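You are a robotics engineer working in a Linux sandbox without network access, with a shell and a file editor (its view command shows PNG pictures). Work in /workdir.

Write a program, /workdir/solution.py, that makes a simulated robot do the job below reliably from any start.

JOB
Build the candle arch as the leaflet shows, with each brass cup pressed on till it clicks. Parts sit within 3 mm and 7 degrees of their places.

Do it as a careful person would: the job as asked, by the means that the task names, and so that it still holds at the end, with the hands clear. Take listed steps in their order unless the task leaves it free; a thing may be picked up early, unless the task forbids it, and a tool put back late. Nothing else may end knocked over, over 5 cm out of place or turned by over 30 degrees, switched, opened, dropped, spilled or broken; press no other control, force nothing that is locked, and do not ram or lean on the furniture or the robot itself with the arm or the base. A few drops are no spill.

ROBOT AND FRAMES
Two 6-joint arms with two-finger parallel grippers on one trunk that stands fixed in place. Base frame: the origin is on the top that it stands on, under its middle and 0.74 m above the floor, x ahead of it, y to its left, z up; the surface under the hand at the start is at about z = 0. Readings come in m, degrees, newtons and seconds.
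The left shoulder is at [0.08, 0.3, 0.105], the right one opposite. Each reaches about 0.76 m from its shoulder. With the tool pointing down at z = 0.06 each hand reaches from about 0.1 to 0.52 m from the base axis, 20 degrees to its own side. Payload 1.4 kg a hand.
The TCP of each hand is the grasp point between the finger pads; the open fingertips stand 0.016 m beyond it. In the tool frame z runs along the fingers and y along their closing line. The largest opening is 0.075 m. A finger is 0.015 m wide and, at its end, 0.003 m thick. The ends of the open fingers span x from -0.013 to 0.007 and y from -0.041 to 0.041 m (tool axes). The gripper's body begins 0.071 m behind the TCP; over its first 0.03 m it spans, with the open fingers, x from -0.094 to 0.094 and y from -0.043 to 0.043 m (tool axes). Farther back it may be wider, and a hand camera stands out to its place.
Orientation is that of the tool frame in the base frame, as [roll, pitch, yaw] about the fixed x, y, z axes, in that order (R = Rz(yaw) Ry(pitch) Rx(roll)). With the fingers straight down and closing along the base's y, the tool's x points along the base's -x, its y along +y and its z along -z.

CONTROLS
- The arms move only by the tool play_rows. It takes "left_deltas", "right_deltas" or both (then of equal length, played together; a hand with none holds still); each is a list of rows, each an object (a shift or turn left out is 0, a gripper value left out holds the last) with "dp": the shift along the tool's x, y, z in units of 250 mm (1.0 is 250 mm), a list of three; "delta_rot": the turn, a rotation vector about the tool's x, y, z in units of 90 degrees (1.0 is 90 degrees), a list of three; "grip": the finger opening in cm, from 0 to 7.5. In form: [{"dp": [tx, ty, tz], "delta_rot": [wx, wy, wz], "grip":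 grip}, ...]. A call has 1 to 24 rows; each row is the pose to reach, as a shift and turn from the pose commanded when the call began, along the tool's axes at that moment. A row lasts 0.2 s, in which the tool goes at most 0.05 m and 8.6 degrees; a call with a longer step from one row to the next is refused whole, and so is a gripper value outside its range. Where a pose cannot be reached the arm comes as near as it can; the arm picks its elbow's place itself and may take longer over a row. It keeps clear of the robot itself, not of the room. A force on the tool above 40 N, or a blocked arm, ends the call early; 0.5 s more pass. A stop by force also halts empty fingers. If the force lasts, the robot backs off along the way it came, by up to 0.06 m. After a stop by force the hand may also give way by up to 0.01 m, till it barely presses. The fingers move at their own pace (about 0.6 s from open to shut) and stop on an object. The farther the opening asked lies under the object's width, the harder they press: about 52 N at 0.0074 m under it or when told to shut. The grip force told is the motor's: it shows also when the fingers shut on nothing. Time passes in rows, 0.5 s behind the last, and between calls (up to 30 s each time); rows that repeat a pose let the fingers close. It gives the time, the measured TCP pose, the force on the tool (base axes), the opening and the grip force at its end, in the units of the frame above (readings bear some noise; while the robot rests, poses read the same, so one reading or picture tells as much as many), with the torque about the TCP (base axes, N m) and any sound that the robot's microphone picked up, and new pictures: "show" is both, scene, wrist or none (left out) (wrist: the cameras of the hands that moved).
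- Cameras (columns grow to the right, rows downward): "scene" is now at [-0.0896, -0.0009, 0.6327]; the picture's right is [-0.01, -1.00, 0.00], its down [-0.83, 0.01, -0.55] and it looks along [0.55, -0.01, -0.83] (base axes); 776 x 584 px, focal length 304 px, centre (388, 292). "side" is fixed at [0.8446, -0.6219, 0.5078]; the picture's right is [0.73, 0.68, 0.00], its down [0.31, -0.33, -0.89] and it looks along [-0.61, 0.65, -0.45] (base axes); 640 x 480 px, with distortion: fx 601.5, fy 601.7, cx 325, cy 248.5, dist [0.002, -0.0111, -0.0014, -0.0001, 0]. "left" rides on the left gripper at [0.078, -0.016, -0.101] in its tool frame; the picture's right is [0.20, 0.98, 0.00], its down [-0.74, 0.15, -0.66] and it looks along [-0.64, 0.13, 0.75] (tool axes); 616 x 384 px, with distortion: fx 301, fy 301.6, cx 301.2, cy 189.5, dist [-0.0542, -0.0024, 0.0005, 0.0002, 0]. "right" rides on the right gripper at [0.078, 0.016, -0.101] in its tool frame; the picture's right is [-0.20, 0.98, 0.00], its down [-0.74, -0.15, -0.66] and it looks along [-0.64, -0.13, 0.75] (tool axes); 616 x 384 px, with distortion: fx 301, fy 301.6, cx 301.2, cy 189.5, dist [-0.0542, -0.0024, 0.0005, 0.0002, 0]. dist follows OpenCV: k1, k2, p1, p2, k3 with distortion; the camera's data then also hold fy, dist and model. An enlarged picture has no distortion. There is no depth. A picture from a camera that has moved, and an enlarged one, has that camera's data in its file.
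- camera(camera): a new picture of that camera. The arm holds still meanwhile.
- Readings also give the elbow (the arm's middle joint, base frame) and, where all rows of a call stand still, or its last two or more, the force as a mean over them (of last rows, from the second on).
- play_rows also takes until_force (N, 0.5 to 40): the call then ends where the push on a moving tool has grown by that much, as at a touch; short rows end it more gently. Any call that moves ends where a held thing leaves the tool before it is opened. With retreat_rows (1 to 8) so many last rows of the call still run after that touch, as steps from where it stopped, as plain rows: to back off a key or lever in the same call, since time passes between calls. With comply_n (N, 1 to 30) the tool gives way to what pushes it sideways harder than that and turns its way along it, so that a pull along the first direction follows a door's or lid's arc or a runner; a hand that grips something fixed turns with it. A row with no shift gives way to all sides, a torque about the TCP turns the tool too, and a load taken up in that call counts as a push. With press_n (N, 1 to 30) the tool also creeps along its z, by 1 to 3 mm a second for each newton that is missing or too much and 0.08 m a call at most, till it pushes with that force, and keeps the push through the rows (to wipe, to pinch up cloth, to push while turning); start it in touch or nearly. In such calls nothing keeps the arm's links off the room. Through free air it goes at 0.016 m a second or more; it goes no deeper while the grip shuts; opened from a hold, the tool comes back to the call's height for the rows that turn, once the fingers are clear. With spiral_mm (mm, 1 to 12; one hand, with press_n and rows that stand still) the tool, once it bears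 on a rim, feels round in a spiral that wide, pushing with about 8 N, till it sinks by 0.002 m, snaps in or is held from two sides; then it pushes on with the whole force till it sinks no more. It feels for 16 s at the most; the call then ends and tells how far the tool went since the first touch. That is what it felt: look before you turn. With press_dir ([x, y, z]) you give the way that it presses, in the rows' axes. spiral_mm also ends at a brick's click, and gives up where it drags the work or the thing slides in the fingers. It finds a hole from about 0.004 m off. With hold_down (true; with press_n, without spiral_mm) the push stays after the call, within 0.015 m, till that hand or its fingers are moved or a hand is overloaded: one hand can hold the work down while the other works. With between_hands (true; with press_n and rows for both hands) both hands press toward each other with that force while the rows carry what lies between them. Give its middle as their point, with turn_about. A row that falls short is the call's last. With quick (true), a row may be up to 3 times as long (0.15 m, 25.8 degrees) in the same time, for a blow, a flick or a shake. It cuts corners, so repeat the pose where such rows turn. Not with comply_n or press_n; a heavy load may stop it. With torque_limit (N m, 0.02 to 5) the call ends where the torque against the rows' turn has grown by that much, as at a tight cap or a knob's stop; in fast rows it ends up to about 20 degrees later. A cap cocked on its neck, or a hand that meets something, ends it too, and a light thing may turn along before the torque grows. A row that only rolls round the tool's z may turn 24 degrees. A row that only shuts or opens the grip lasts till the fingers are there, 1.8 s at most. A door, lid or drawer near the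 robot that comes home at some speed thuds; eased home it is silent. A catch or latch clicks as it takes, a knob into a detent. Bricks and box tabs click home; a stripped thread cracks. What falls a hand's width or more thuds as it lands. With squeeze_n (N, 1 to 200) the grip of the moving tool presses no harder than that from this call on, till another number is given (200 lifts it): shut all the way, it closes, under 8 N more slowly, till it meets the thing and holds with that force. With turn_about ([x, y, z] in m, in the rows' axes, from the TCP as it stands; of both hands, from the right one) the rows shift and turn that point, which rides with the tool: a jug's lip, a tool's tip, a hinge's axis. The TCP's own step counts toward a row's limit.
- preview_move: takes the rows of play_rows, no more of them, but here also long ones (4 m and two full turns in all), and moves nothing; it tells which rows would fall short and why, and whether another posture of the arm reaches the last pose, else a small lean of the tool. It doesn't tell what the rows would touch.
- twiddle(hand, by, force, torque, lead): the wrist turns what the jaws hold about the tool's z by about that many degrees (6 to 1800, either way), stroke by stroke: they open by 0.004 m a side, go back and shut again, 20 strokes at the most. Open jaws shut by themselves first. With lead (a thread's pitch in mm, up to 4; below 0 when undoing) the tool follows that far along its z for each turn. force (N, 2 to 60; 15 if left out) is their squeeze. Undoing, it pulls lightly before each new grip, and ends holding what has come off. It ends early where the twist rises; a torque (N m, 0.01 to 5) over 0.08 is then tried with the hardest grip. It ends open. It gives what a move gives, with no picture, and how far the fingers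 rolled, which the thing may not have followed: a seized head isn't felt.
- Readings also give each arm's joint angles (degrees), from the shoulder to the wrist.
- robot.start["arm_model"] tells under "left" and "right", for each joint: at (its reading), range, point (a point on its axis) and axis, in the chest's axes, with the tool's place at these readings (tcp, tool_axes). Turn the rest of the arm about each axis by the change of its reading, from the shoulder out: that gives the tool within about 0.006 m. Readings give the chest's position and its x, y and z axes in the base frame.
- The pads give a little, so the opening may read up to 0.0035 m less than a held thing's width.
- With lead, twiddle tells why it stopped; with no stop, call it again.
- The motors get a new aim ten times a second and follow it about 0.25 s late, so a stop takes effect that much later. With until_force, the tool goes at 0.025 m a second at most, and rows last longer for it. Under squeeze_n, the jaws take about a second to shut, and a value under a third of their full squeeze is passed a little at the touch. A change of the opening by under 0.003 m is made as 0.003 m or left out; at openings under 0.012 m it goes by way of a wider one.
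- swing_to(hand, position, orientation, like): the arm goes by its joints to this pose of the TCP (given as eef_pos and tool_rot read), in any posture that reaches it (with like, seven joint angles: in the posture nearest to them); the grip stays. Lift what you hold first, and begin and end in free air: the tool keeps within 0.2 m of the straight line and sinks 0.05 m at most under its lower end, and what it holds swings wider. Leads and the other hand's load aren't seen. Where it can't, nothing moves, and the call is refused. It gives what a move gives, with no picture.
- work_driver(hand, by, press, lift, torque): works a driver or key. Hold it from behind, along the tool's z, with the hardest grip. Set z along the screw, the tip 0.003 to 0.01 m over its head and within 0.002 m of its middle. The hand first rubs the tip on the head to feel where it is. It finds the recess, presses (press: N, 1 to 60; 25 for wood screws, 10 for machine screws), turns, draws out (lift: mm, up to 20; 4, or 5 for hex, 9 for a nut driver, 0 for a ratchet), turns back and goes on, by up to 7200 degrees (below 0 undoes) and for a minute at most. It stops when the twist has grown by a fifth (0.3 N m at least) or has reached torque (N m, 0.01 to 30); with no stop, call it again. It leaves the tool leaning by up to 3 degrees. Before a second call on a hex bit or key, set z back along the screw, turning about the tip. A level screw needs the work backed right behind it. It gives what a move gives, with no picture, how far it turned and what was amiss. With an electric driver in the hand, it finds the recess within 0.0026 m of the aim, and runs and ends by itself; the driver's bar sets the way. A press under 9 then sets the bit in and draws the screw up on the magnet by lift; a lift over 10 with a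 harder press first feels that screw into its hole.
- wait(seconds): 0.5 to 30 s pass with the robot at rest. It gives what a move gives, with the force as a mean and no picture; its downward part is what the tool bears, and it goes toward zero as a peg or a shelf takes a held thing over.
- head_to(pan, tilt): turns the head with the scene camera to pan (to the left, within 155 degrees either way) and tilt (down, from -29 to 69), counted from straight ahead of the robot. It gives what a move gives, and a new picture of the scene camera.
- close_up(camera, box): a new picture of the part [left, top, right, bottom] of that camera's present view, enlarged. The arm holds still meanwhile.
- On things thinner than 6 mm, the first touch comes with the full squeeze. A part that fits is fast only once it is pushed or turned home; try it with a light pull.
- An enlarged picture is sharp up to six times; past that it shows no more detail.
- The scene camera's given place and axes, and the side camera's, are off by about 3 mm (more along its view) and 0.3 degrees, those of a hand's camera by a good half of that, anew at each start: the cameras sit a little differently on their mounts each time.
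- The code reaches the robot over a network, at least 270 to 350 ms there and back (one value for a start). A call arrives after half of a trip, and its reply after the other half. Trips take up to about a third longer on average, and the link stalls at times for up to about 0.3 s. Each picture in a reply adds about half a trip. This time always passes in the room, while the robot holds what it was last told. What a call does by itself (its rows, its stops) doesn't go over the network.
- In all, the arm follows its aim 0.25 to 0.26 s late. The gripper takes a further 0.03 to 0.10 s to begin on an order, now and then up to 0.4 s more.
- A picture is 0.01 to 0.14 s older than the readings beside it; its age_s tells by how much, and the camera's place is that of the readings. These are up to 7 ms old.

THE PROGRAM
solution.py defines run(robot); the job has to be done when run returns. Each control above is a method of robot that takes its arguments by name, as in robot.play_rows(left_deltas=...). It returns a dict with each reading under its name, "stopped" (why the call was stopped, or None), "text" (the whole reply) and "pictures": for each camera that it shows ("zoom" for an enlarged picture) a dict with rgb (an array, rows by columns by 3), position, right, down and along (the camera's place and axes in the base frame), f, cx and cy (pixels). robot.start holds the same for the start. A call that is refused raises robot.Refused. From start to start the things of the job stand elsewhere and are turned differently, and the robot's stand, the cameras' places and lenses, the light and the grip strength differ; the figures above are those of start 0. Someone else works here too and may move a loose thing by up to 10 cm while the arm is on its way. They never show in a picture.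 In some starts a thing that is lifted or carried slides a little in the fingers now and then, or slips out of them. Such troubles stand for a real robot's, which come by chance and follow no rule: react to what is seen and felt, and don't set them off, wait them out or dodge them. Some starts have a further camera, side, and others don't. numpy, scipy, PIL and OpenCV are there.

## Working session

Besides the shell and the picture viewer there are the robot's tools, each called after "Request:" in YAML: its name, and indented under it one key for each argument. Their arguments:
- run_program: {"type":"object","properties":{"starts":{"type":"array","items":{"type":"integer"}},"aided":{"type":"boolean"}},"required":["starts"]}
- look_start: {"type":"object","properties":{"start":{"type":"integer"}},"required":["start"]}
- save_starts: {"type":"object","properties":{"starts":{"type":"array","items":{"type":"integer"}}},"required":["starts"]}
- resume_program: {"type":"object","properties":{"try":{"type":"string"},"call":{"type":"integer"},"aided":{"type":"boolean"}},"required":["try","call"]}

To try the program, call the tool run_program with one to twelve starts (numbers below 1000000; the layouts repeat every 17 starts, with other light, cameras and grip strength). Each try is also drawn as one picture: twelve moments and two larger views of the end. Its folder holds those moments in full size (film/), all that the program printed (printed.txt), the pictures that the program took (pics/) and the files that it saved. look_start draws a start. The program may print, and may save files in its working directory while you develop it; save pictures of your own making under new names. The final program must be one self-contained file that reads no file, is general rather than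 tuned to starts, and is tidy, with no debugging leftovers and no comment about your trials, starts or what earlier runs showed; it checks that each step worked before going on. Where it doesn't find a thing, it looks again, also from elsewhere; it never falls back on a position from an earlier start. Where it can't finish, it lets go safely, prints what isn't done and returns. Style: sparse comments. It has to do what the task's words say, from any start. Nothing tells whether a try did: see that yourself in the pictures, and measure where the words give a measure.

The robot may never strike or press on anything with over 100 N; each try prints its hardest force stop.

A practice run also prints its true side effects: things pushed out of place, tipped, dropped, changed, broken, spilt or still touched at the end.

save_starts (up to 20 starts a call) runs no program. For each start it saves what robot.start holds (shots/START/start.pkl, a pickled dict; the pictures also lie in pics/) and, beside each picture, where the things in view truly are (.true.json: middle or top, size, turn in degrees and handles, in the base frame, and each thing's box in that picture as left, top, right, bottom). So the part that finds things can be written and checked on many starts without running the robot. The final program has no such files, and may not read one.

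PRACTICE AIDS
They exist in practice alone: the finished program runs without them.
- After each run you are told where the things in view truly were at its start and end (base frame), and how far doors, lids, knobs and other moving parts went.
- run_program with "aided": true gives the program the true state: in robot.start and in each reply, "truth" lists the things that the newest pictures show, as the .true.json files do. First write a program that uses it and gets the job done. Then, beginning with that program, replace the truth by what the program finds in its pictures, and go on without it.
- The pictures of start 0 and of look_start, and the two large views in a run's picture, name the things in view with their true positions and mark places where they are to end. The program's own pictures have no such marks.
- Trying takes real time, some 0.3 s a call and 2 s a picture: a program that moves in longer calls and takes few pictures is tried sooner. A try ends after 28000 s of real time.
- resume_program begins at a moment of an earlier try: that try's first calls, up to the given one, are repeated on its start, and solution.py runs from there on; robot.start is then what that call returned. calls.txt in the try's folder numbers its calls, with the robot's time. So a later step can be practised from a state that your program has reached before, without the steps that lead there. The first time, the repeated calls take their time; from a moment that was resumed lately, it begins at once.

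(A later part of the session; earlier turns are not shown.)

```bash
cd /workdir; cat dev/src/10_base.py dev/src/20_things.py dev/src/30_view.py
```

```text
"""Builds the candle arch. Lengths are in mm, angles in radians, poses are 4x4 matrices."""
from contextlib import suppress

import cv2
import numpy as np
from scipy.spatial.transform import Rotation

DEG = np.pi / 180
X, Y, Z = range(3)


class Trouble(Exception):
    """A step that did not work out."""


# ---------------------------------------------------------------- poses

def turn(axis, angle):
    angle = np.asarray(angle, float)
    pose = np.tile(np.eye(4), angle.shape + (1, 1))
    i, j = (axis + 1) % 3, (axis + 2) % 3
    pose[..., i, i] = pose[..., j, j] = np.cos(angle)
    pose[..., j, i] = np.sin(angle)
    pose[..., i, j] = -np.sin(angle)
    return pose


def shift(x=0, y=0, z=0):
    place = np.stack(np.broadcast_arrays(x, y, z), -1)
    pose = np.tile(np.eye(4), place.shape[:-1] + (1, 1))
    pose[..., :3, 3] = place
    return pose


def frame(axes, place):
    pose = shift(*place)
    u, _, v = np.linalg.svd(axes)
    pose[:3, :3] = u @ v
    return pose


def inverse(pose):
    return np.linalg.inv(pose)


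def carry(pose, points):
    return np.asarray(points) @ np.swapaxes(pose[..., :3, :3], -1, -2) + pose[..., None, :3, 3]


def point(pose, x=0, y=0, z=0):
    return pose[..., :3, :] @ np.array([x, y, z, 1.])


def nudged(pose, step):
    """The pose shifted by step[:3] and turned by step[3:] about its own origin, in outer axes."""
    pose = pose.copy()
    pose[:3, :3] = cv2.Rodrigues(np.array(step[3:], float))[0] @ pose[:3, :3]
    pose[:3, 3] += step[:3]
    return pose


def offset(a, b):
    """The step that nudges pose a to pose b."""
    spin = Rotation.from_matrix(b[..., :3, :3] @ np.swapaxes(a[..., :3, :3], -1, -2)).as_rotvec()
    return np.concatenate([b[..., :3, 3] - a[..., :3, 3], spin], -1)


def norm(v):
    return np.linalg.norm(v, axis=-1)


def unit(v):
    return v / (norm(v)[..., None] + 1e-12)


def grid(*axes):
    return [a.ravel() for a in np.meshgrid(*axes, indexing='ij')]


def heading(pose, axis=X):
    return np.arctan2(pose[..., 1, axis], pose[..., 0, axis])


def lean(pose):
    return np.arccos(np.clip(pose[..., 2, 2], -1, 1))


def raised(pose, height):
    return shift(z=height) @ pose


# ---------------------------------------------------------------- kinematics, in the frame of an arm's base

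JOINT_AXES = (Z, Y, Y, Y, Z, X)
LINKS = ((0, 0, 0), (20, 0, 104.9), (0, 0, 264), (245, 0, 60), (74, 0, 0), (0, 0, 0))
FLANGE = shift(166.3, 0, -44) @ turn(Y, 90 * DEG)
LIMITS = np.array([[-147, -87, -68, -88, -88, -118], [147, 117, 83, 88, 88, 118]]) * DEG
DOWN = turn(Y, np.pi)


def chain(q):
    """Frames of the six joints and of the tool."""
    frames, pose = [], np.eye(4)
    for j, link in enumerate(LINKS):
        pose = pose @ shift(*link) @ turn(JOINT_AXES[j], q[..., j])
        frames.append(pose)
    return frames + [pose @ FLANGE]


def solve(tool):
    """Joint angles for tool poses; nan where the wrist is out of reach."""
    wrist = tool @ inverse(FLANGE)
    x, y, z = np.moveaxis(wrist[..., :3, 3], -1, 0)
    yaw = np.arctan2(y, x)
    w = turn(Z, -yaw) @ wrist
    pitch = np.arctan2(-w[..., 2, 0], w[..., 0, 0])
    out = np.hypot(x, y) - LINKS[1][0] - LINKS[4][0] * np.cos(pitch)
    up = z - LINKS[1][2] + LINKS[4][0] * np.sin(pitch)
    upper, fore, span = LINKS[2][2], np.hypot(LINKS[3][0], LINKS[3][2]), np.hypot(out, up)
    with np.errstate(invalid='ignore'):
        shoulder = np.arctan2(out, up) - np.arccos((upper ** 2 + span ** 2 - fore ** 2) / (2 * upper * span))
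        elbow = np.arccos((span ** 2 - upper ** 2 - fore ** 2) / (2 * upper * fore))
    elbow = elbow - np.arctan2(LINKS[3][0], LINKS[3][2])
    return np.stack([yaw, shoulder, elbow, pitch - shoulder - elbow, np.arcsin(np.clip(w[..., 1, 0], -1, 1)),
                     np.arctan2(-w[..., 1, 2], w[..., 1, 1])], -1)


def jacobian(frames, at):
    """How a point on the tool moves with each joint."""
    return np.array([np.cross(f[:3, axis], at - f[:3, 3]) for f, axis in zip(frames, JOINT_AXES)]).T
# ---------------------------------------------------------------- shapes

def turned(*profile, x=0, y=0):
    a = np.arange(24) * 15 * DEG
    return np.vstack([np.c_[x + r * np.cos(a), y + r * np.sin(a), np.full(24, z)] for r, z in profile])


def block(x, y, length, width, *heights):
    u, v, z = grid(np.linspace(-.5, .5, 2 + int(length // 40)), np.linspace(-.5, .5, 2 + int(width // 40)), heights)
    return np.c_[x + u * length, y + v * width, z]


def plate(outline):
    return np.array([(x, y, z) for x, z in outline for y in (-6, 6)], float)


def solid(points):
    """Middle, half sizes and corner radius of the box or cylinder around the points."""
    middle, half = (points.max(0) + points.min(0)) / 2, np.ptp(points, axis=0) / 2
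    radius = half[0] * (norm((points - middle)[:, :2]).max() < half[0] + .1)
    return middle, half - (radius, radius, 0), radius


class Shape:
    """Convex pieces, each with a colour. Flat pieces hide nothing.

    A part can rest at the tilts in `rests`, and be gripped at each (height, width, spin) in `grips`.
    """

    def __init__(self, name, colour, pieces, flat=(), rests=(), grips=(), spins=36):
        self.name, self.colour, self.flat = name, colour, len(flat)
        self.pieces = list(flat) + [piece if isinstance(piece, tuple) else (colour, piece) for piece in pieces]
        self.points = np.vstack([points for _, points in self.pieces])
        self.height = self.points[:, 2].max()
        self.size = norm(self.points - (0, 0, self.height / 2)).max()
        self.solids = [solid(points) for colour, points in self.pieces if colour not in ('hole', 'bore')]
        self.balls = np.array([(*middle[:2], z, half[:2].max() + radius) for middle, half, radius in self.solids
                               for z in np.linspace(middle[2] - half[2], middle[2] + half[2], 2 + int(half[2] / 8))])
        skin = [np.vstack([points, (points + np.roll(points, 24, 0)) / 2]) for colour, points in self.pieces if colour != 'beech']
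        skin = np.vstack([.93 * points + .07 * points.mean(0) for points in skin])
        self.skin = skin[np.linspace(0, len(skin) - 1, 71).astype(int)]
        self.rests, self.grips = np.array(rests) * DEG, grips
        self.spins = turn(Z, np.arange(spins) * 2 * np.pi / spins)


def column(name, n, heights):
    return Shape(f'{name} column', 'red', [('beech', turned((4.5, 0), (6, 3), (6, 16))),
                                           turned((11, 16), (11, 20.5), (7.8, 22.5)),
                                           turned((7.8, 22.5), (11, 29), (11, n - 19), (7.8, n - 13)),
                                           turned((7.8, n - 13), (11, n - 11), (11, n - 7)),
                                           ('beech', turned((4.5, n - 7), (4.5, n - 2), (3.2, n)))],
                 rests=(0, 90), grips=[(height, 22, 0) for height in (*heights, n - 10, 22)])


def star_pieces():
    a = np.arange(12) * 36 * DEG
    r = np.where(np.arange(12) % 2, 12, 24)
    rim = np.c_[r * np.sin(a), 38 + r * np.cos(a)]
    return [TAB, plate([(-3.8, 16), (3.8, 16), (-3.8, 28), (3.8, 28)])] + \
        [plate([(0, 38), *rim[k:k + 3]]) for k in range(1, 10, 2)]


def heart_pieces():
    a = np.arange(16) * 22.5 * DEG
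    lobe = [(0, 18), (8, 18), *np.c_[10.5 + 10.5 * np.cos(a), 41.5 + 10.5 * np.sin(a)]]
    return [TAB, plate([(-8, 16), (8, 16), (-8, 20), (8, 20)]), plate(lobe), plate(lobe) * (-1, 1, 1)]


TAB = np.vstack([block(0, 0, 13, 9, 0), block(0, 0, 16, 12, 3, 16)])
SHORT, MEDIUM, TALL = column('short', 54, (33, 39)), column('medium', 78, (45, 57, 34)), column('tall', 104, (62, 82, 42))
COLUMNS = SHORT, MEDIUM, TALL
STAR = Shape('star', 'yellow', star_pieces(), rests=(0, 90), grips=[(36, 12, 0), (45.4, 45.7, 90)], spins=2)
HEART = Shape('heart', 'white', heart_pieces(), rests=(0, 90), grips=[(33, 12, 0), (41.5, 42, 90)], spins=2)
CUP = Shape('cup', 'brass', [('wall', turned((10, 0), (10, 9))), turned((20, 9), (20, 10.5)),
                             ('wall', turned((13, 10.5), (13, 27))), ('bore', turned((10.5, 27)))],
            rests=(0, 48, 113, 180), grips=[(22, 26, 0), (20, 26, 0), (2.5, 20, 0)])
CANDLE = Shape('candle', 'white', [turned((8.5, 0), (10, 3), (10, 76), (7, 81), (2, 84))],
               rests=(0, 90), grips=[(height, 20, 0) for height in (48, 64, 34, 16)])
KIT = {STAR: 1, HEART: 2, SHORT: 2, MEDIUM: 2, TALL: 1, CUP: 5, CANDLE: 5}

FOOT_TOP, TRAY_TOP, SAUCER_TOP = 28, 8, 10.5
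HOLES = [(x, 17) for x in (-120, 120, -60, 60, 0)]
SLOTS = [(x, -27) for x in (0, -90, 90)]
FOOT = Shape('foot', 'green', [], [('green', block(0, 0, 310, 90, 3, FOOT_TOP))]
             + [('hole', turned((6.2, FOOT_TOP), x=x, y=y)) for x, y in HOLES]
             + [('hole', block(x, y, 16.6, 12.6, FOOT_TOP)) for x, y in SLOTS])

COLUMN_HOLDERS = [(0, 0), (-85, 0), (85, 0), (-45, 68), (45, 68)]
PLATE_HOLDERS = [(-80, -68), (0, -68), (80, -68)]
CANDLE_HOLDERS = [(x, 70) for x in (-96, -48, 0, 48, 96)]
CUP_PEGS = [(-42, -5), (42, -5), (-82, -72), (0, -72), (82, -72)]
SLAB = [('slate', block(0, 0, 240, 210, 0, TRAY_TOP))]
WOOD_TRAY = Shape('wood tray', 'slate', [
    piece for x, y in COLUMN_HOLDERS for piece in (block(x, y, 24, 24, 8, 21), ('hole', turned((7, 21), x=x, y=y)))] + [
    piece for x, y in PLATE_HOLDERS for piece in (block(x, y, 28, 24, 8, 21), ('hole', block(x, y, 18, 14, 21)))], SLAB)
CANDLE_TRAY = Shape('candle tray', 'slate', [
    piece for x, y in CANDLE_HOLDERS for piece in (block(x, y, 32, 32, 8, 25), ('hole', turned((11, 25), x=x, y=y)))] + [
    ('beech', turned((4, 8), (4, 14), (3, 15), x=x, y=y)) for x, y in CUP_PEGS], SLAB)
STOCK = {WOOD_TRAY: list(zip((HEART, STAR, HEART, TALL), PLATE_HOLDERS + COLUMN_HOLDERS)),
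         CANDLE_TRAY: [(CANDLE, holder) for holder in CANDLE_HOLDERS]}

LEAFLET_LEAN = turn(Y, 32 * DEG)
LEAFLET = Shape('leaflet', 'other', [block(14, 0, 36, 435, -4, 150, 308)])
BASKET = Shape('basket', 'other', [block(0, 0, 274, 178, 0, 80), block(0, 0, 210, 130, 80, 108)])
POLE = Shape('pole', 'robot', [turned((25, 0), (25, 320)), turned((55, -10), (55, 40))])
PLINTH = Shape('plinth', 'robot', [turned((42, 0), (42, 145)), block(0, 0, 76, 204, 0, 6)])
UPPER_ARM = Shape('upper arm', 'robot', [block(0, 0, 76, 76, -30, 130, 300)])
FOREARM = Shape('forearm', 'robot', [block(125, 0, 320, 76, 20, 100)])
WRIST = Shape('wrist', 'robot', [block(20, 0, 120, 76, -80, 80)])
PALM = Shape('palm', 'robot', [block(-42, 0, 102, 120, -60, -110)])
CAMERAS = {side: Shape('camera', 'robot', [block(86, -17 * side, 34, 30, -127, -93), np.vstack([
    block(0, 0, 12, 12, -122, -110), block(80, -16 * side, 12, 12, -115, -103)])]) for side in (1, -1)}
FINGER_CUTS = [[(x, y, z) for x in (back, 8.1) for y in (inner, outer)] for z, inner, outer, back in (
    (13.6, -.45, 1.75, -3.9), (1.6, -.25, 3.9, -15.8), (-13.9, .55, 6.7, -29.5), (-48, 3.4, 21, -63), (-57, 3.2, 24, -69))]
FINGERS = {side: Shape('finger', 'robot', [np.vstack(FINGER_CUTS[k:k + 3]) * (1, side, 1) for k in range(3)]) for side in (1, -1)}


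# ---------------------------------------------------------------- things

class Unknown:
    """Small errors to be estimated, with their expected sizes."""

    def __init__(self, *sigma):
        self.sigma = np.array(sigma, float)
        self.value = np.zeros(len(sigma))


def wobble(side, up, tip, spin):
    return Unknown(side, side, up, tip * DEG, tip * DEG, spin * DEG)


class Body:
    """A pose, given in the frame of its parent, with an error that may be estimated."""

    def __init__(self, base, error=None, parent=None):
        self.put(base, error, parent)

    def put(self, base, error=None, parent=None):
        self.base, self.error, self.parent = base, error or wobble(0, 0, 0, 0), parent

    def expect(self, error):
        """Keeps the present estimate, with a fresh error."""
        self.put(self.local, error, self.parent)

    @property
    def local(self):
        return nudged(self.base, self.error.value)

    @property
    def pose(self):
        return self.parent.pose @ self.local if self.parent else self.local

    @property
    def unknowns(self):
        return [self.error] + (self.parent.unknowns if self.parent else [])


class Thing(Body):
    """A shape at a pose. Its lowest `sunk` mm are hidden in a seat."""

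    def __init__(self, shape, base, error=None, parent=None, sunk=0):
        super().__init__(base, error, parent)
        self.shape, self.sunk = shape, sunk

    @property
    def middle(self):
        return point(self.pose, z=self.shape.height / 2)

    @property
    def top(self):
        return carry(self.pose, self.shape.points)[:, 2].max()


def clearance(balls, things, far=40):
    """For each row of balls (x, y, z, radius), the least distance to the things."""
    flat, room = balls.reshape(-1, 4), np.full(balls[..., 0].size, float(far))
    for thing in things:
        low = np.flatnonzero(flat[:, 2] - flat[:, 3] < thing.top + far)
        near = low[norm(flat[low, :3] - thing.middle) < thing.shape.size + flat[low, 3] + far]
        local = carry(inverse(thing.pose), flat[near, :3])
        for middle, half, radius in thing.shape.solids if len(near) else ():
            x, y, z = (abs(local - middle) - half).T
            side = np.hypot(np.maximum(x, 0), np.maximum(y, 0)) - radius
            room[near] = np.minimum(room[near], np.hypot(np.maximum(side, 0), np.maximum(z, 0)) - flat[near, 3])
    return room.reshape(balls.shape[:-1]).min(-1)


def carry_balls(pose, balls):
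    centres = carry(pose, balls[..., :3])
    return np.concatenate([centres, np.broadcast_to(balls[..., 3:], centres.shape[:-1] + (1,))], -1)
# ---------------------------------------------------------------- pictures

def ramp(value, zero, one):
    return np.clip((value - zero) / (one - zero), 0, 1)


def sample(image, uv):
    flat = uv.reshape(-1, 2).astype(np.float32)
    rows = np.resize(flat, (len(flat) // 4096 + 1, min(4096, max(1, len(flat))), 2))
    values = cv2.remap(image, rows, None, cv2.INTER_LINEAR, borderMode=cv2.BORDER_REPLICATE)
    return values.reshape((-1,) + image.shape[2:])[:len(flat)].reshape(uv.shape[:-1] + image.shape[2:])


def colour_maps(rgb):
    """How much each pixel looks like each material, judged against the wood of the table."""
    r, g, b = np.log(cv2.GaussianBlur(rgb.astype(np.float32), (0, 0), .8) + 8).transpose(2, 0, 1)
    warm, gold = r - g, g - b
    wood = (abs(warm - .3) < .14) & (abs(gold - .38) < .17) & (r > 4.4)
    if wood.mean() > .04:
        cast = np.clip((.29, .37) - np.percentile([warm[wood], gold[wood]], 60, axis=1), -.04, .04)
        warm, gold, r = warm + cast[0], gold + cast[1], r + 5.2 - np.median(r[wood])
    red, brass, pale = ramp(warm - gold, .1, .5), ramp(gold, .55, .9), ramp(warm + gold, .55, .35)
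    maps = {'red': red, 'brass': brass, 'yellow': ramp(gold, .5, .8), 'hole': g / -.6, 'robot': r / -.6,
            'green': ramp(warm, .2, -.12), 'slate': ramp(warm + gold, .5, .15) * ramp(r, 5.3, 5.05),
            'white': pale * ramp(r + 1.5 * np.clip(warm + gold, 0, .25), 4.8, 5.05) * ramp(warm, -.12, -.04),
            'beech': ramp(warm + gold, .15, .35) * (1 - red) * (1 - brass), 'wood': (1 - pale) * (1 - red) * (1 - brass)}
    maps = {colour: image.astype(np.float16) for colour, image in maps.items()}
    return dict(maps, wall=maps['brass'], bore=maps['brass'])


class View(Body):
    """A picture without distortion. `cover` holds the robot's own parts in it."""

    def __init__(self, picture, base, error, parent=None, cover=()):
        super().__init__(base, error, parent)
        self.cover = list(cover)
        self.f, self.centre = picture['f'], np.array([picture['cx'], picture['cy']])
        self.rgb = picture['rgb']
        if 'dist' in picture:
            lens = np.array([[self.f, 0, self.centre[0]], [0, picture['fy'], self.centre[1]], [0, 0, 1]])
            ideal = lens.copy()
            ideal[1, 1] = self.f
            self.rgb = cv2.undistort(self.rgb, lens, np.array(picture['dist']), None, ideal)
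        self.size = np.array(self.rgb.shape[1::-1])
        self.light = cv2.GaussianBlur((self.rgb.astype(np.float32) / 255) ** 2.2, (0, 0), .7)
        self.maps = colour_maps(self.rgb)

    def pixels(self, local):
        return local[..., :2] / np.maximum(local[..., 2:], 1) * self.f + self.centre

    def project(self, points):
        return self.pixels(carry(inverse(self.pose), points))

    def looks(self, colour, uv):
        u, v = np.moveaxis(np.clip(uv + .5, 0, self.size - 1).astype(int), -1, 0)
        return self.maps[colour][v, u].astype(np.float32)

    def contrast(self, colour, uv, across):
        return np.clip(self.looks(colour, uv - across) - self.looks(colour, uv + across), 0, 1)

    def shows(self, uv, margin=2):
        return ((uv >= margin) & (uv <= self.size - 1 - margin)).all(-1)

    def ground(self, uv, z=0):
        pose = self.pose
        rays = np.c_[(uv - self.centre) / self.f, np.ones(len(uv))] @ pose[:3, :3].T
        return pose[:3, 3] + rays * ((z - pose[2, 3]) / np.minimum(rays[:, 2:], -1e-3))


class Drawing:
    """The things as a view should show them, painted piece by piece from far to near."""

    def __init__(self, view, things):
        eye, back = view.pose[:3, 3], inverse(view.pose)
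        self.view, self.pieces = view, []
        for thing in list(things) + view.cover:
            pose = thing.pose
            to_camera, to_world, level = back @ pose, shift(*-eye) @ pose, (eye - pose[:3, 3]) @ pose[:3, 2]
            for k, (colour, points) in enumerate(thing.shape.pieces):
                if thing.sunk:
                    if points[:, 2].max() <= thing.sunk:
                        continue
                    points = np.maximum(points, (-np.inf, -np.inf, thing.sunk))
                middle = points.mean(0)
                x, y, z = to_world[:3, :3] @ ((0, 0, thing.shape.height / 2) if thing.shape in KIT else middle) + to_world[:3, 3]
                far = np.hypot(x, y) + .2 * abs(z) + abs(middle[2] - level) / 1000
                if k < thing.shape.flat:
                    far = 1e5 - 100 * points[:, 2].max() - k
                local = points @ to_camera[:3, :3].T + to_camera[:3, 3]
                ahead = local[:, 2] > 8
                uv = view.pixels(local[ahead]).astype(np.float32)
                if len(uv) > 2 and (uv.max(0) > 0).all() and (uv.min(0) < view.size).all():
                    hull = cv2.convexHull(uv, returnPoints=False).ravel()
                    self.pieces.append((-far if colour != 'robot' else 0, thing, colour, points[ahead][hull], uv[hull]))
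        self.pieces.sort(key=lambda piece: piece[0])
        self.index = np.full(view.size[::-1], -1, np.int16)
        for k, piece in enumerate(self.pieces):
            cv2.fillConvexPoly(self.index, (piece[4] * 16).astype(np.int32), k, shift=4)

    def mask(self, test):
        return np.array([test(piece[1], piece[2]) for piece in self.pieces] + [False])[self.index]

    def edges(self, things):
        """Visible points on the outlines of the things, where the colour changes."""
        view, found = self.view, {}
        colours = np.array([piece[2] for piece in self.pieces] + [''])
        for k, (_, thing, colour, points, uv) in enumerate(self.pieces):
            if thing not in things:
                continue
            run = np.roll(uv, -1, 0) - uv
            way = np.r_[0, np.cumsum(np.minimum(norm(run), 600))]
            count = int(np.clip(way[-1] / 3, 8, 160 if colour in ('green', 'slate') else 50))
            side, share = np.divmod(np.interp((np.arange(count) + .5) * way[-1] / count, way, np.arange(len(way))), 1)
            side = side.astype(int)
            at = points[side] + share[:, None] * (np.roll(points, -1, 0) - points)[side]
            normal, seen = unit(run[side, ::-1] * (1, -1)), view.project(carry(thing.pose, at))
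            u, v = np.clip(seen + .5 + normal * np.array([-1.5, 2.5])[:, None, None], 0, view.size - 1).astype(int).T
            inner, outer = self.index[v, u].T
            keep = view.shows(seen, 5) & (colours[inner] == colour) & (colours[outer] != colour) & (outer < k)
            found.setdefault((thing, colour), []).append(np.c_[at, normal][keep])
        found = {key: np.vstack(rows) for key, rows in found.items()}
        return [Outline(view, *key, rows[:, :3], rows[:, 3:]) for key, rows in found.items() if len(rows)]


class Outline:
    """Edge points of one colour on one thing in one view."""

    def __init__(self, view, thing, colour, points, normal):
        self.view, self.thing, self.colour, self.normal = view, thing, colour, normal
        eye, pose = view.pose, thing.pose
        world = carry(pose, points)
        local = carry(inverse(eye), world)
        self.uv, self.scale = view.pixels(local), view.f / local[:, 2]
        flow = (eye[:3, :2].T - (local[:, :2] / local[:, 2:])[..., None] * eye[:3, 2]) * self.scale[:, None, None]
        self.flows = {thing: np.concatenate([flow, np.cross((world - pose[:3, 3])[:, None], flow)], -1),
                      view: -np.concatenate([flow, np.cross((world - eye[:3, 3])[:, None], flow)], -1)}

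    def match(self, reach):
        """How many pixels out the real edge lies, and how sure that is."""
        view, normal = self.view, self.normal[:, None]
        reach = np.maximum(2.5, reach * self.scale)[:, None]
        steps = np.arange(-np.ceil(reach.max()) - 2, np.ceil(reach.max()) + 2.1, .5)
        line = self.uv[:, None] + normal * steps[:, None]
        profile = sum(sample(view.light, line + k * normal[..., ::-1] * (1, -1)) for k in (-1, 0, 1)) / 3
        slope = norm(profile[:, 3:] - profile[:, :-3]) / (norm(profile).mean(1, keepdims=True) + .01)
        steps, line = steps[1:-2] + .25, line[:, 1:-2] + normal / 4
        right = view.contrast(self.colour, line, 2.2 * normal) + .3 * (self.colour in ('beech', 'white', 'wall', 'bore'))
        peak = (slope >= np.roll(slope, 1, 1)) & (slope > np.roll(slope, -1, 1)) & (abs(steps) <= reach)
        score = peak * ramp(slope, .04, .14) * ramp(right, .12, .45)
        rows, best = np.arange(len(line)), (score * np.sqrt(slope) * np.exp(-(steps / reach) ** 2)).argmax(1)
        best = np.clip(best, 1, len(steps) - 2)
        before, top, after = (slope[rows, best + k] for k in (-1, 0, 1))
        miss = steps[best] + np.clip((before - after) / np.minimum(before - 2 * top + after, -1e-6) / 4, -.5, .5)
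        return miss, score[rows, best]
```

```bash
cd /workdir; cat dev/src/40_fit.py dev/src/50_arm.py
```

```text
# ---------------------------------------------------------------- fitting

RANDOM = np.random.default_rng(0)


def climb(score, seeds, spread, rounds=5, count=400, shrink=.6):
    """Random search around the best seeds so far. Gives the best point and its score."""
    spread, values = np.array(spread, float), score(seeds)
    for _ in range(rounds):
        best = np.argsort(-values)[:8]
        tries = seeds[RANDOM.choice(best, count)] + RANDOM.normal(size=(count, len(spread))) * spread
        seeds, values = np.vstack([seeds[best], tries]), np.r_[values[best], score(tries)]
        spread *= shrink
    return seeds[values.argmax()], values.max()


class Fit:
    """Adjusts unknowns until the outlines of the things lie on the edges in the views."""

    def __init__(self, views, things, unknowns, others=()):
        self.views, self.things = views, things
        self.scene = [thing for thing in dict.fromkeys([*things, *others]) if thing.shape.colour != 'robot']
        self.free = [(u, k) for u in dict.fromkeys(unknowns) for k in np.flatnonzero(u.sigma)]
        self.support, self.spread = {}, None

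    def value(self):
        return np.array([u.value[k] / u.sigma[k] for u, k in self.free])

    def step(self, change):
        for (u, k), amount in zip(self.free, change):
            u.value[k] += amount * u.sigma[k]

    def basis(self, body):
        pose, unknowns, basis = body.pose, body.unknowns, np.zeros((6, len(self.free)))
        for column, (u, k) in enumerate(self.free):
            if u in unknowns:
                u.value[k] += .01 * u.sigma[k]
                basis[:, column] = offset(pose, body.pose) / .01
                u.value[k] -= .01 * u.sigma[k]
        return basis

    def outlines(self):
        """Each outline, with the pixels that its points move for each unknown."""
        outlines = [o for view in self.views for o in Drawing(view, self.scene).edges(self.things)]
        bases = {body: self.basis(body) for body in {body for o in outlines for body in o.flows}}
        return [(o, sum(flow @ bases[body] for body, flow in o.flows.items())) for o in outlines]

    def search(self, *widths):
        """Coarse search, with edges taken as that many mm wide in turn."""
        spread = 1.
        for width in widths:
            outlines = self.outlines()
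            thin, value = 1 + sum(len(o.uv) for o, _ in outlines) // 700, self.value()

            def score(changes):
                total = -.002 * ((value + changes) ** 2).sum(1)
                for o, flow in outlines:
                    uv = o.uv[::thin] + np.einsum('nik,ck->cni', flow[::thin], changes, optimize=True)
                    across = (o.normal * np.maximum(2, width * o.scale)[:, None])[::thin]
                    total += o.view.contrast(o.colour, uv, across).sum(1) * thin / points
                return total
            points = sum(len(o.uv) for o, _ in outlines)
            seeds = np.vstack([0 * value, RANDOM.normal(size=(900, len(value))) * spread])
            self.step(climb(score, seeds, [spread / 2.5] * len(value), 3, 300)[0])
            spread /= 3
        return self

    def refine(self, *reaches):
        """Least squares, looking for each edge within that many mm in turn."""
        for reach in reaches:
            outlines = self.outlines()
            self.support = {}
            if not outlines:
                break
            slope = np.vstack([np.einsum('ni,nik->nk', o.normal, flow) for o, flow in outlines])
            miss, sure = np.hstack([o.match(reach) for o, _ in outlines])
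            scale = np.hstack([o.scale for o, _ in outlines])
            noise, slack = np.hypot(1, .45 * scale), np.hypot(.9, .4 * reach * scale)
            value, change = self.value(), np.zeros(len(self.free))
            for _ in range(6):
                weight = sure / (1 + ((miss - slope @ change) / slack) ** 2) ** 2
                pull = slope.T * (weight / noise ** 2)
                self.spread = np.linalg.inv(pull @ slope + np.eye(len(value)))
                change = self.spread @ (pull @ miss - value)
            self.step(change)
            close = sure * (abs(miss - slope @ change) < np.hypot(1.3, .6 * scale))
            for (o, _), hits in zip(outlines, np.split(close, np.cumsum([len(o.uv) for o, _ in outlines]))):
                self.support[o.view, o.thing, o.colour] = hits
        return self

    def hits(self, thing=None, view=None, colour=None):
        return np.hstack([[]] + [hits for key, hits in self.support.items()
                                 if all(a is None or a == b for a, b in zip((view, thing, colour), key))])

    def share(self, *which, **named):
        """The share of the expected edge points that was found."""
        hits = self.hits(*which, **named)
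        return hits.sum() / (len(hits) + 4)

    def denies(self, thing):
        """Whether the thing should be in sight, and no view shows it."""
        hits = [self.hits(thing, view) for view in self.views]
        return sum(map(len, hits)) > 15 and all(h.sum() < .33 * (len(h) + 6) for h in hits)

    def doubt(self, body):
        basis = self.basis(body)
        return basis @ self.spread @ basis.T
# ---------------------------------------------------------------- arms

OPEN = 75
GAIN = np.array([1, 1, 1, 1, .985, 1])
STIFFNESS = np.array([330, 300, 350, 28, 15, 15]) * 1000
SLACK = np.array([.03, .08, .06, .15, .16, .16]) * DEG
FINGER_BALLS = np.array([(x, thick / 2, z, thick / 2) for z, thick, back, count in (
    (14.5, 3, -7, 3), (7, 3.6, -12, 3), (-1, 4.6, -19, 3), (-10, 6.5, -27, 3), (-21, 10, -37, 3), (-33, 15, -49, 3), (-50, 22, -65, 3))
    for x in np.linspace(7 - thick / 2, back + thick / 2, count)])
FINGER_ENDS = (7, 0, 15.5), (-5, 0, 15.5)
PALM_BALLS = np.array([(x, y, -83, 18) for x in (-80, -56, -32, -8) for y in (-29, 0, 29)] + [(-44, 0, -125, 34)])
LIMB_BALLS = ((1, [(0, 0, 264, 50)]), (2, [(60, 0, 60, 42), (150, 0, 60, 38), (245, 0, 60, 44)]), (4, [(0, 0, 0, 40), (0, 0, 52, 38)]))


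def camera_pose(picture):
    return frame(np.c_[picture['right'], picture['down'], picture['along']], np.array(picture['position']) * 1000)


class Posture(Body):
    """The tool of an arm at one reading."""

    def __init__(self, arm):
        super().__init__(None, Unknown(*np.array([.1, .12, .12, .25, .2, .15]) * DEG), arm.stand)
        self.read, self.zero, self.known_for = arm.read, arm.zero, None

    @property
    def local(self):
        q = self.read * GAIN + self.zero.value + self.error.value
        if not np.array_equal(q, self.known_for):
            self.known_for, self.base = q, chain(q)[-1]
        return self.base

    @property
    def unknowns(self):
        return [self.zero] + super().unknowns


class Arm:
    """One arm. Its angles q are as read; its poses are corrected by what the pictures have told."""

    def __init__(self, robot, hand, side):
        self.robot, self.hand, self.side, self.reading = robot, hand, side, robot.start
        self.home = shift(60, 300 * side)
        self.stand = Body(nudged(self.home, (0, 0, 0, 0, -DEG, 0)), Unknown(12, 2.5, 2, .25 * DEG, .5 * DEG, .05 * DEG))
        self.zero = Unknown(*np.array([.4, .7, .4, 2.8, 1.5, 3.2]) * DEG)
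        self.mount = wobble(1.8, 1.8, .15, .15)
        self.eye = inverse(self.home @ chain(self.read)[-1]) @ camera_pose(robot.start['pictures'][hand])
        self.goal, self.slack, self.push = self.read, np.zeros(6), np.zeros(6)
        self.posture, self.opening = Posture(self), OPEN
        self.load = self.hold = self.width = self.back = None
        self.clicked, self.failures = False, []
        self.parked = np.array([135 * side, 15, -30, 80, 0, 0]) * DEG
        self.neighbour = Thing(UPPER_ARM, shift(60, -300 * side) @ chain(self.parked * (-1, 1, 1, 1, 1, 1))[1])

    @property
    def read(self):
        axes = Rotation.from_euler('xyz', self.reading[f'{self.hand}_tool_rot'], degrees=True).as_matrix()
        return solve(inverse(self.home) @ frame(axes, np.array(self.reading[f'{self.hand}_eef_pos']) * 1000))

    @property
    def gap(self):
        return self.reading[f'{self.hand}_finger_gap'] * 1000

    @property
    def force(self):
        return np.array(self.reading[f'{self.hand}_wrist_force'])

    @property
    def tool(self):
        return self.frames(self.read)[-1]

    @property
    def in_hand(self):
        return inverse(self.posture.pose) @ self.load.pose

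    @property
    def fingers(self):
        return [Thing(finger, shift(y=side * self.gap / 2), parent=self.posture) for side, finger in FINGERS.items()]

    @property
    def body(self):
        frames = self.frames(self.read)
        limbs = (UPPER_ARM, 1), (FOREARM, 2), (WRIST, 4), (PALM, 6), (CAMERAS[self.side], 6)
        return [Thing(shape, frames[j]) for shape, j in limbs] + [Thing(f.shape, frames[6] @ f.base) for f in self.fingers]

    def frames(self, q):
        stand = self.stand.pose
        return [stand @ f for f in chain(q * GAIN + self.zero.value + self.posture.error.value)]

    def angles(self, tool):
        return (solve(inverse(self.stand.pose) @ tool) - self.zero.value - self.posture.error.value) / GAIN

    def margin(self, q):
        """Degrees to the nearest joint limit."""
        spare = np.minimum(q + np.minimum(self.zero.value, 0) - LIMITS[0], LIMITS[1] - q - np.maximum(self.zero.value, 0))
        return np.nan_to_num(spare.min(-1) / DEG, nan=-90)

    def hand_balls(self, opening):
        """Balls that fill the hand, in the tool frame, for one or more openings."""
        fingers = FINGER_BALLS + np.multiply.outer(opening, [[0, .5, 0, 0]])
        camera = [(x, -x / 5 * self.side, -110, radius) for x, radius in ((85, 21), (52, 10), (25, 10))]
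        rest = np.broadcast_to(np.vstack([PALM_BALLS, camera]), fingers.shape[:-2] + (len(PALM_BALLS) + 3, 4))
        return np.concatenate([fingers, fingers * (1, -1, 1, 1), rest], -2)

    def room(self, q, balls, things):
        """How clear the arm and the balls on its tool are of the things, the table and its own upper arm."""
        frames = self.frames(q)
        hand = carry_balls(frames[-1], balls)
        whole = np.concatenate([hand] + [carry_balls(frames[j], np.array(limb, float)) for j, limb in LIMB_BALLS], -2)
        x, y, z = np.moveaxis(carry(inverse(frames[1]), hand[..., :3]), -1, 0)
        own = np.sqrt(x ** 2 + y ** 2 + (z - np.clip(z, 0, 264)) ** 2) - 45 - hand[..., 3]
        return np.minimum.reduce([clearance(whole, things + [self.neighbour]), own.min(-1), 2 * (whole[..., 2] - whole[..., 3]).min(-1)])

    def rows(self, goals, last_push):
        """Rows to the goals, each a little beyond, to overcome the joints' friction."""
        back, rows = inverse(chain(self.goal + self.slack + self.push)[-1]), []
        for goal, push in zip(goals, np.linspace(self.push, last_push, len(goals) + 1)[1:]):
            self.slack = np.clip(self.slack + 10 * (goal - self.goal), -SLACK, SLACK)
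            self.goal, self.push = goal, push
            step = offset(np.eye(4), back @ chain(goal + self.slack + push)[-1])
            rows.append({'dp': (step[:3] / 250).tolist(), 'delta_rot': (step[3:] / (90 * DEG)).tolist(), 'grip': self.opening / 10})
        return rows

    def play(self, goals, push=np.zeros(6), until_force=None):
        """Moves through the goals. Tells whether a touch that was asked for ended the move."""
        options = {'until_force': until_force} if until_force else {}
        for k in range(0, len(goals), 24):
            try:
                self.reading = self.robot.play_rows(**{f'{self.hand}_deltas': self.rows(goals[k:k + 24], push)}, **options)
            except self.robot.Refused as why:
                self.rebase()
                raise Trouble(f'a move was refused: {why}')
            stopped = self.reading['stopped']
            self.clicked |= any(sound in self.reading.get('heard', '') for sound in ('snap', 'click'))
            if self.reading.get('heard') or stopped and 'as was asked' not in stopped: print('  !!', self.reading.get('heard'), stopped)  #dbg
            if stopped:
                self.rebase()
            if self.load and self.gap < self.width - 6:
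                raise Trouble(f'the {self.load.shape.name} left the fingers')
            if stopped and not until_force:
                raise Trouble(f'the {self.hand} arm was stopped: {stopped}')
            if stopped:
                return True
        return False

    def rebase(self):
        """Takes the reading for the commanded pose, as holds in free air and after a stop."""
        self.goal, self.push = self.read, np.zeros(6)

    def paced(self, fine, pace=42):
        """Picks goals from a fine path, at most `pace` mm apart."""
        poses = chain(fine)[-1]
        step = offset(poses[:-1], poses[1:])
        spent = np.r_[0, np.cumsum(np.maximum(norm(step[:, :3]) / pace, norm(step[:, 3:]) / (7 * DEG)) + 1e-9)]
        marks = np.linspace(0, spent[-1], int(np.ceil(spent[-1])) + 1)[1:]
        return np.column_stack([np.interp(marks, spent, angle) for angle in fine.T])

    def glide(self, tool, pace=12, until_force=None):
        """Moves the tool in a straight line."""
        start = self.frames(self.goal)[-1]
        fine = self.angles(np.array([nudged(start, share * offset(start, tool)) for share in np.linspace(0, 1, 12)]))
        if self.margin(fine[-1]) < -1 or np.isnan(fine).any():
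            raise Trouble('a pose is out of reach')
        return self.play(self.paced(fine, pace), until_force=until_force)

    def settle(self, tool, within=.8):
        """Brings the tool to a pose in free air, correcting what the soft joints leave over."""
        for _ in range(4):
            self.rebase()
            self.glide(tool)
            miss = offset(self.tool, tool)
            if norm(miss[:2]) < within and abs(miss[2]) < 1.5 * within:
                return
        if norm(miss[:3]) > 4:
            raise Trouble(f'the {self.hand} hand does not get to its place')

    def rise(self, height):
        """Lifts the tool, as far as the joints allow."""
        self.rebase()
        tools = raised(self.tool, np.arange(5, height + 1, 5.))
        tools = tools[np.logical_and.accumulate(self.margin(self.angles(tools)) > -.5)]
        if len(tools):
            self.glide(tools[-1])

    def grip(self, opening):
        self.opening = min(opening, OPEN)
        try:
            self.play([self.goal] * 2)
        except Trouble:
            # A jolt halts the fingers.
            self.play([self.goal] * 2)

    def press(self, force, at):
        """Presses down at a point, by leading each joint as far as it will give."""
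        push = jacobian(self.frames(self.goal), at)[2] * -force / STIFFNESS
        self.play([self.goal] * (2 + int(abs(push - self.push).max() / DEG)), push)

    def look(self):
        picture = self.robot.camera(camera=self.hand)['pictures'][self.hand]
        if not np.array_equal(self.posture.read, self.read):
            self.posture = Posture(self)
        if self.load:
            self.hold.parent.parent = self.posture
        return View(picture, self.eye, self.mount, self.posture, self.fingers + [Thing(PALM, np.eye(4), parent=self.posture)])
```

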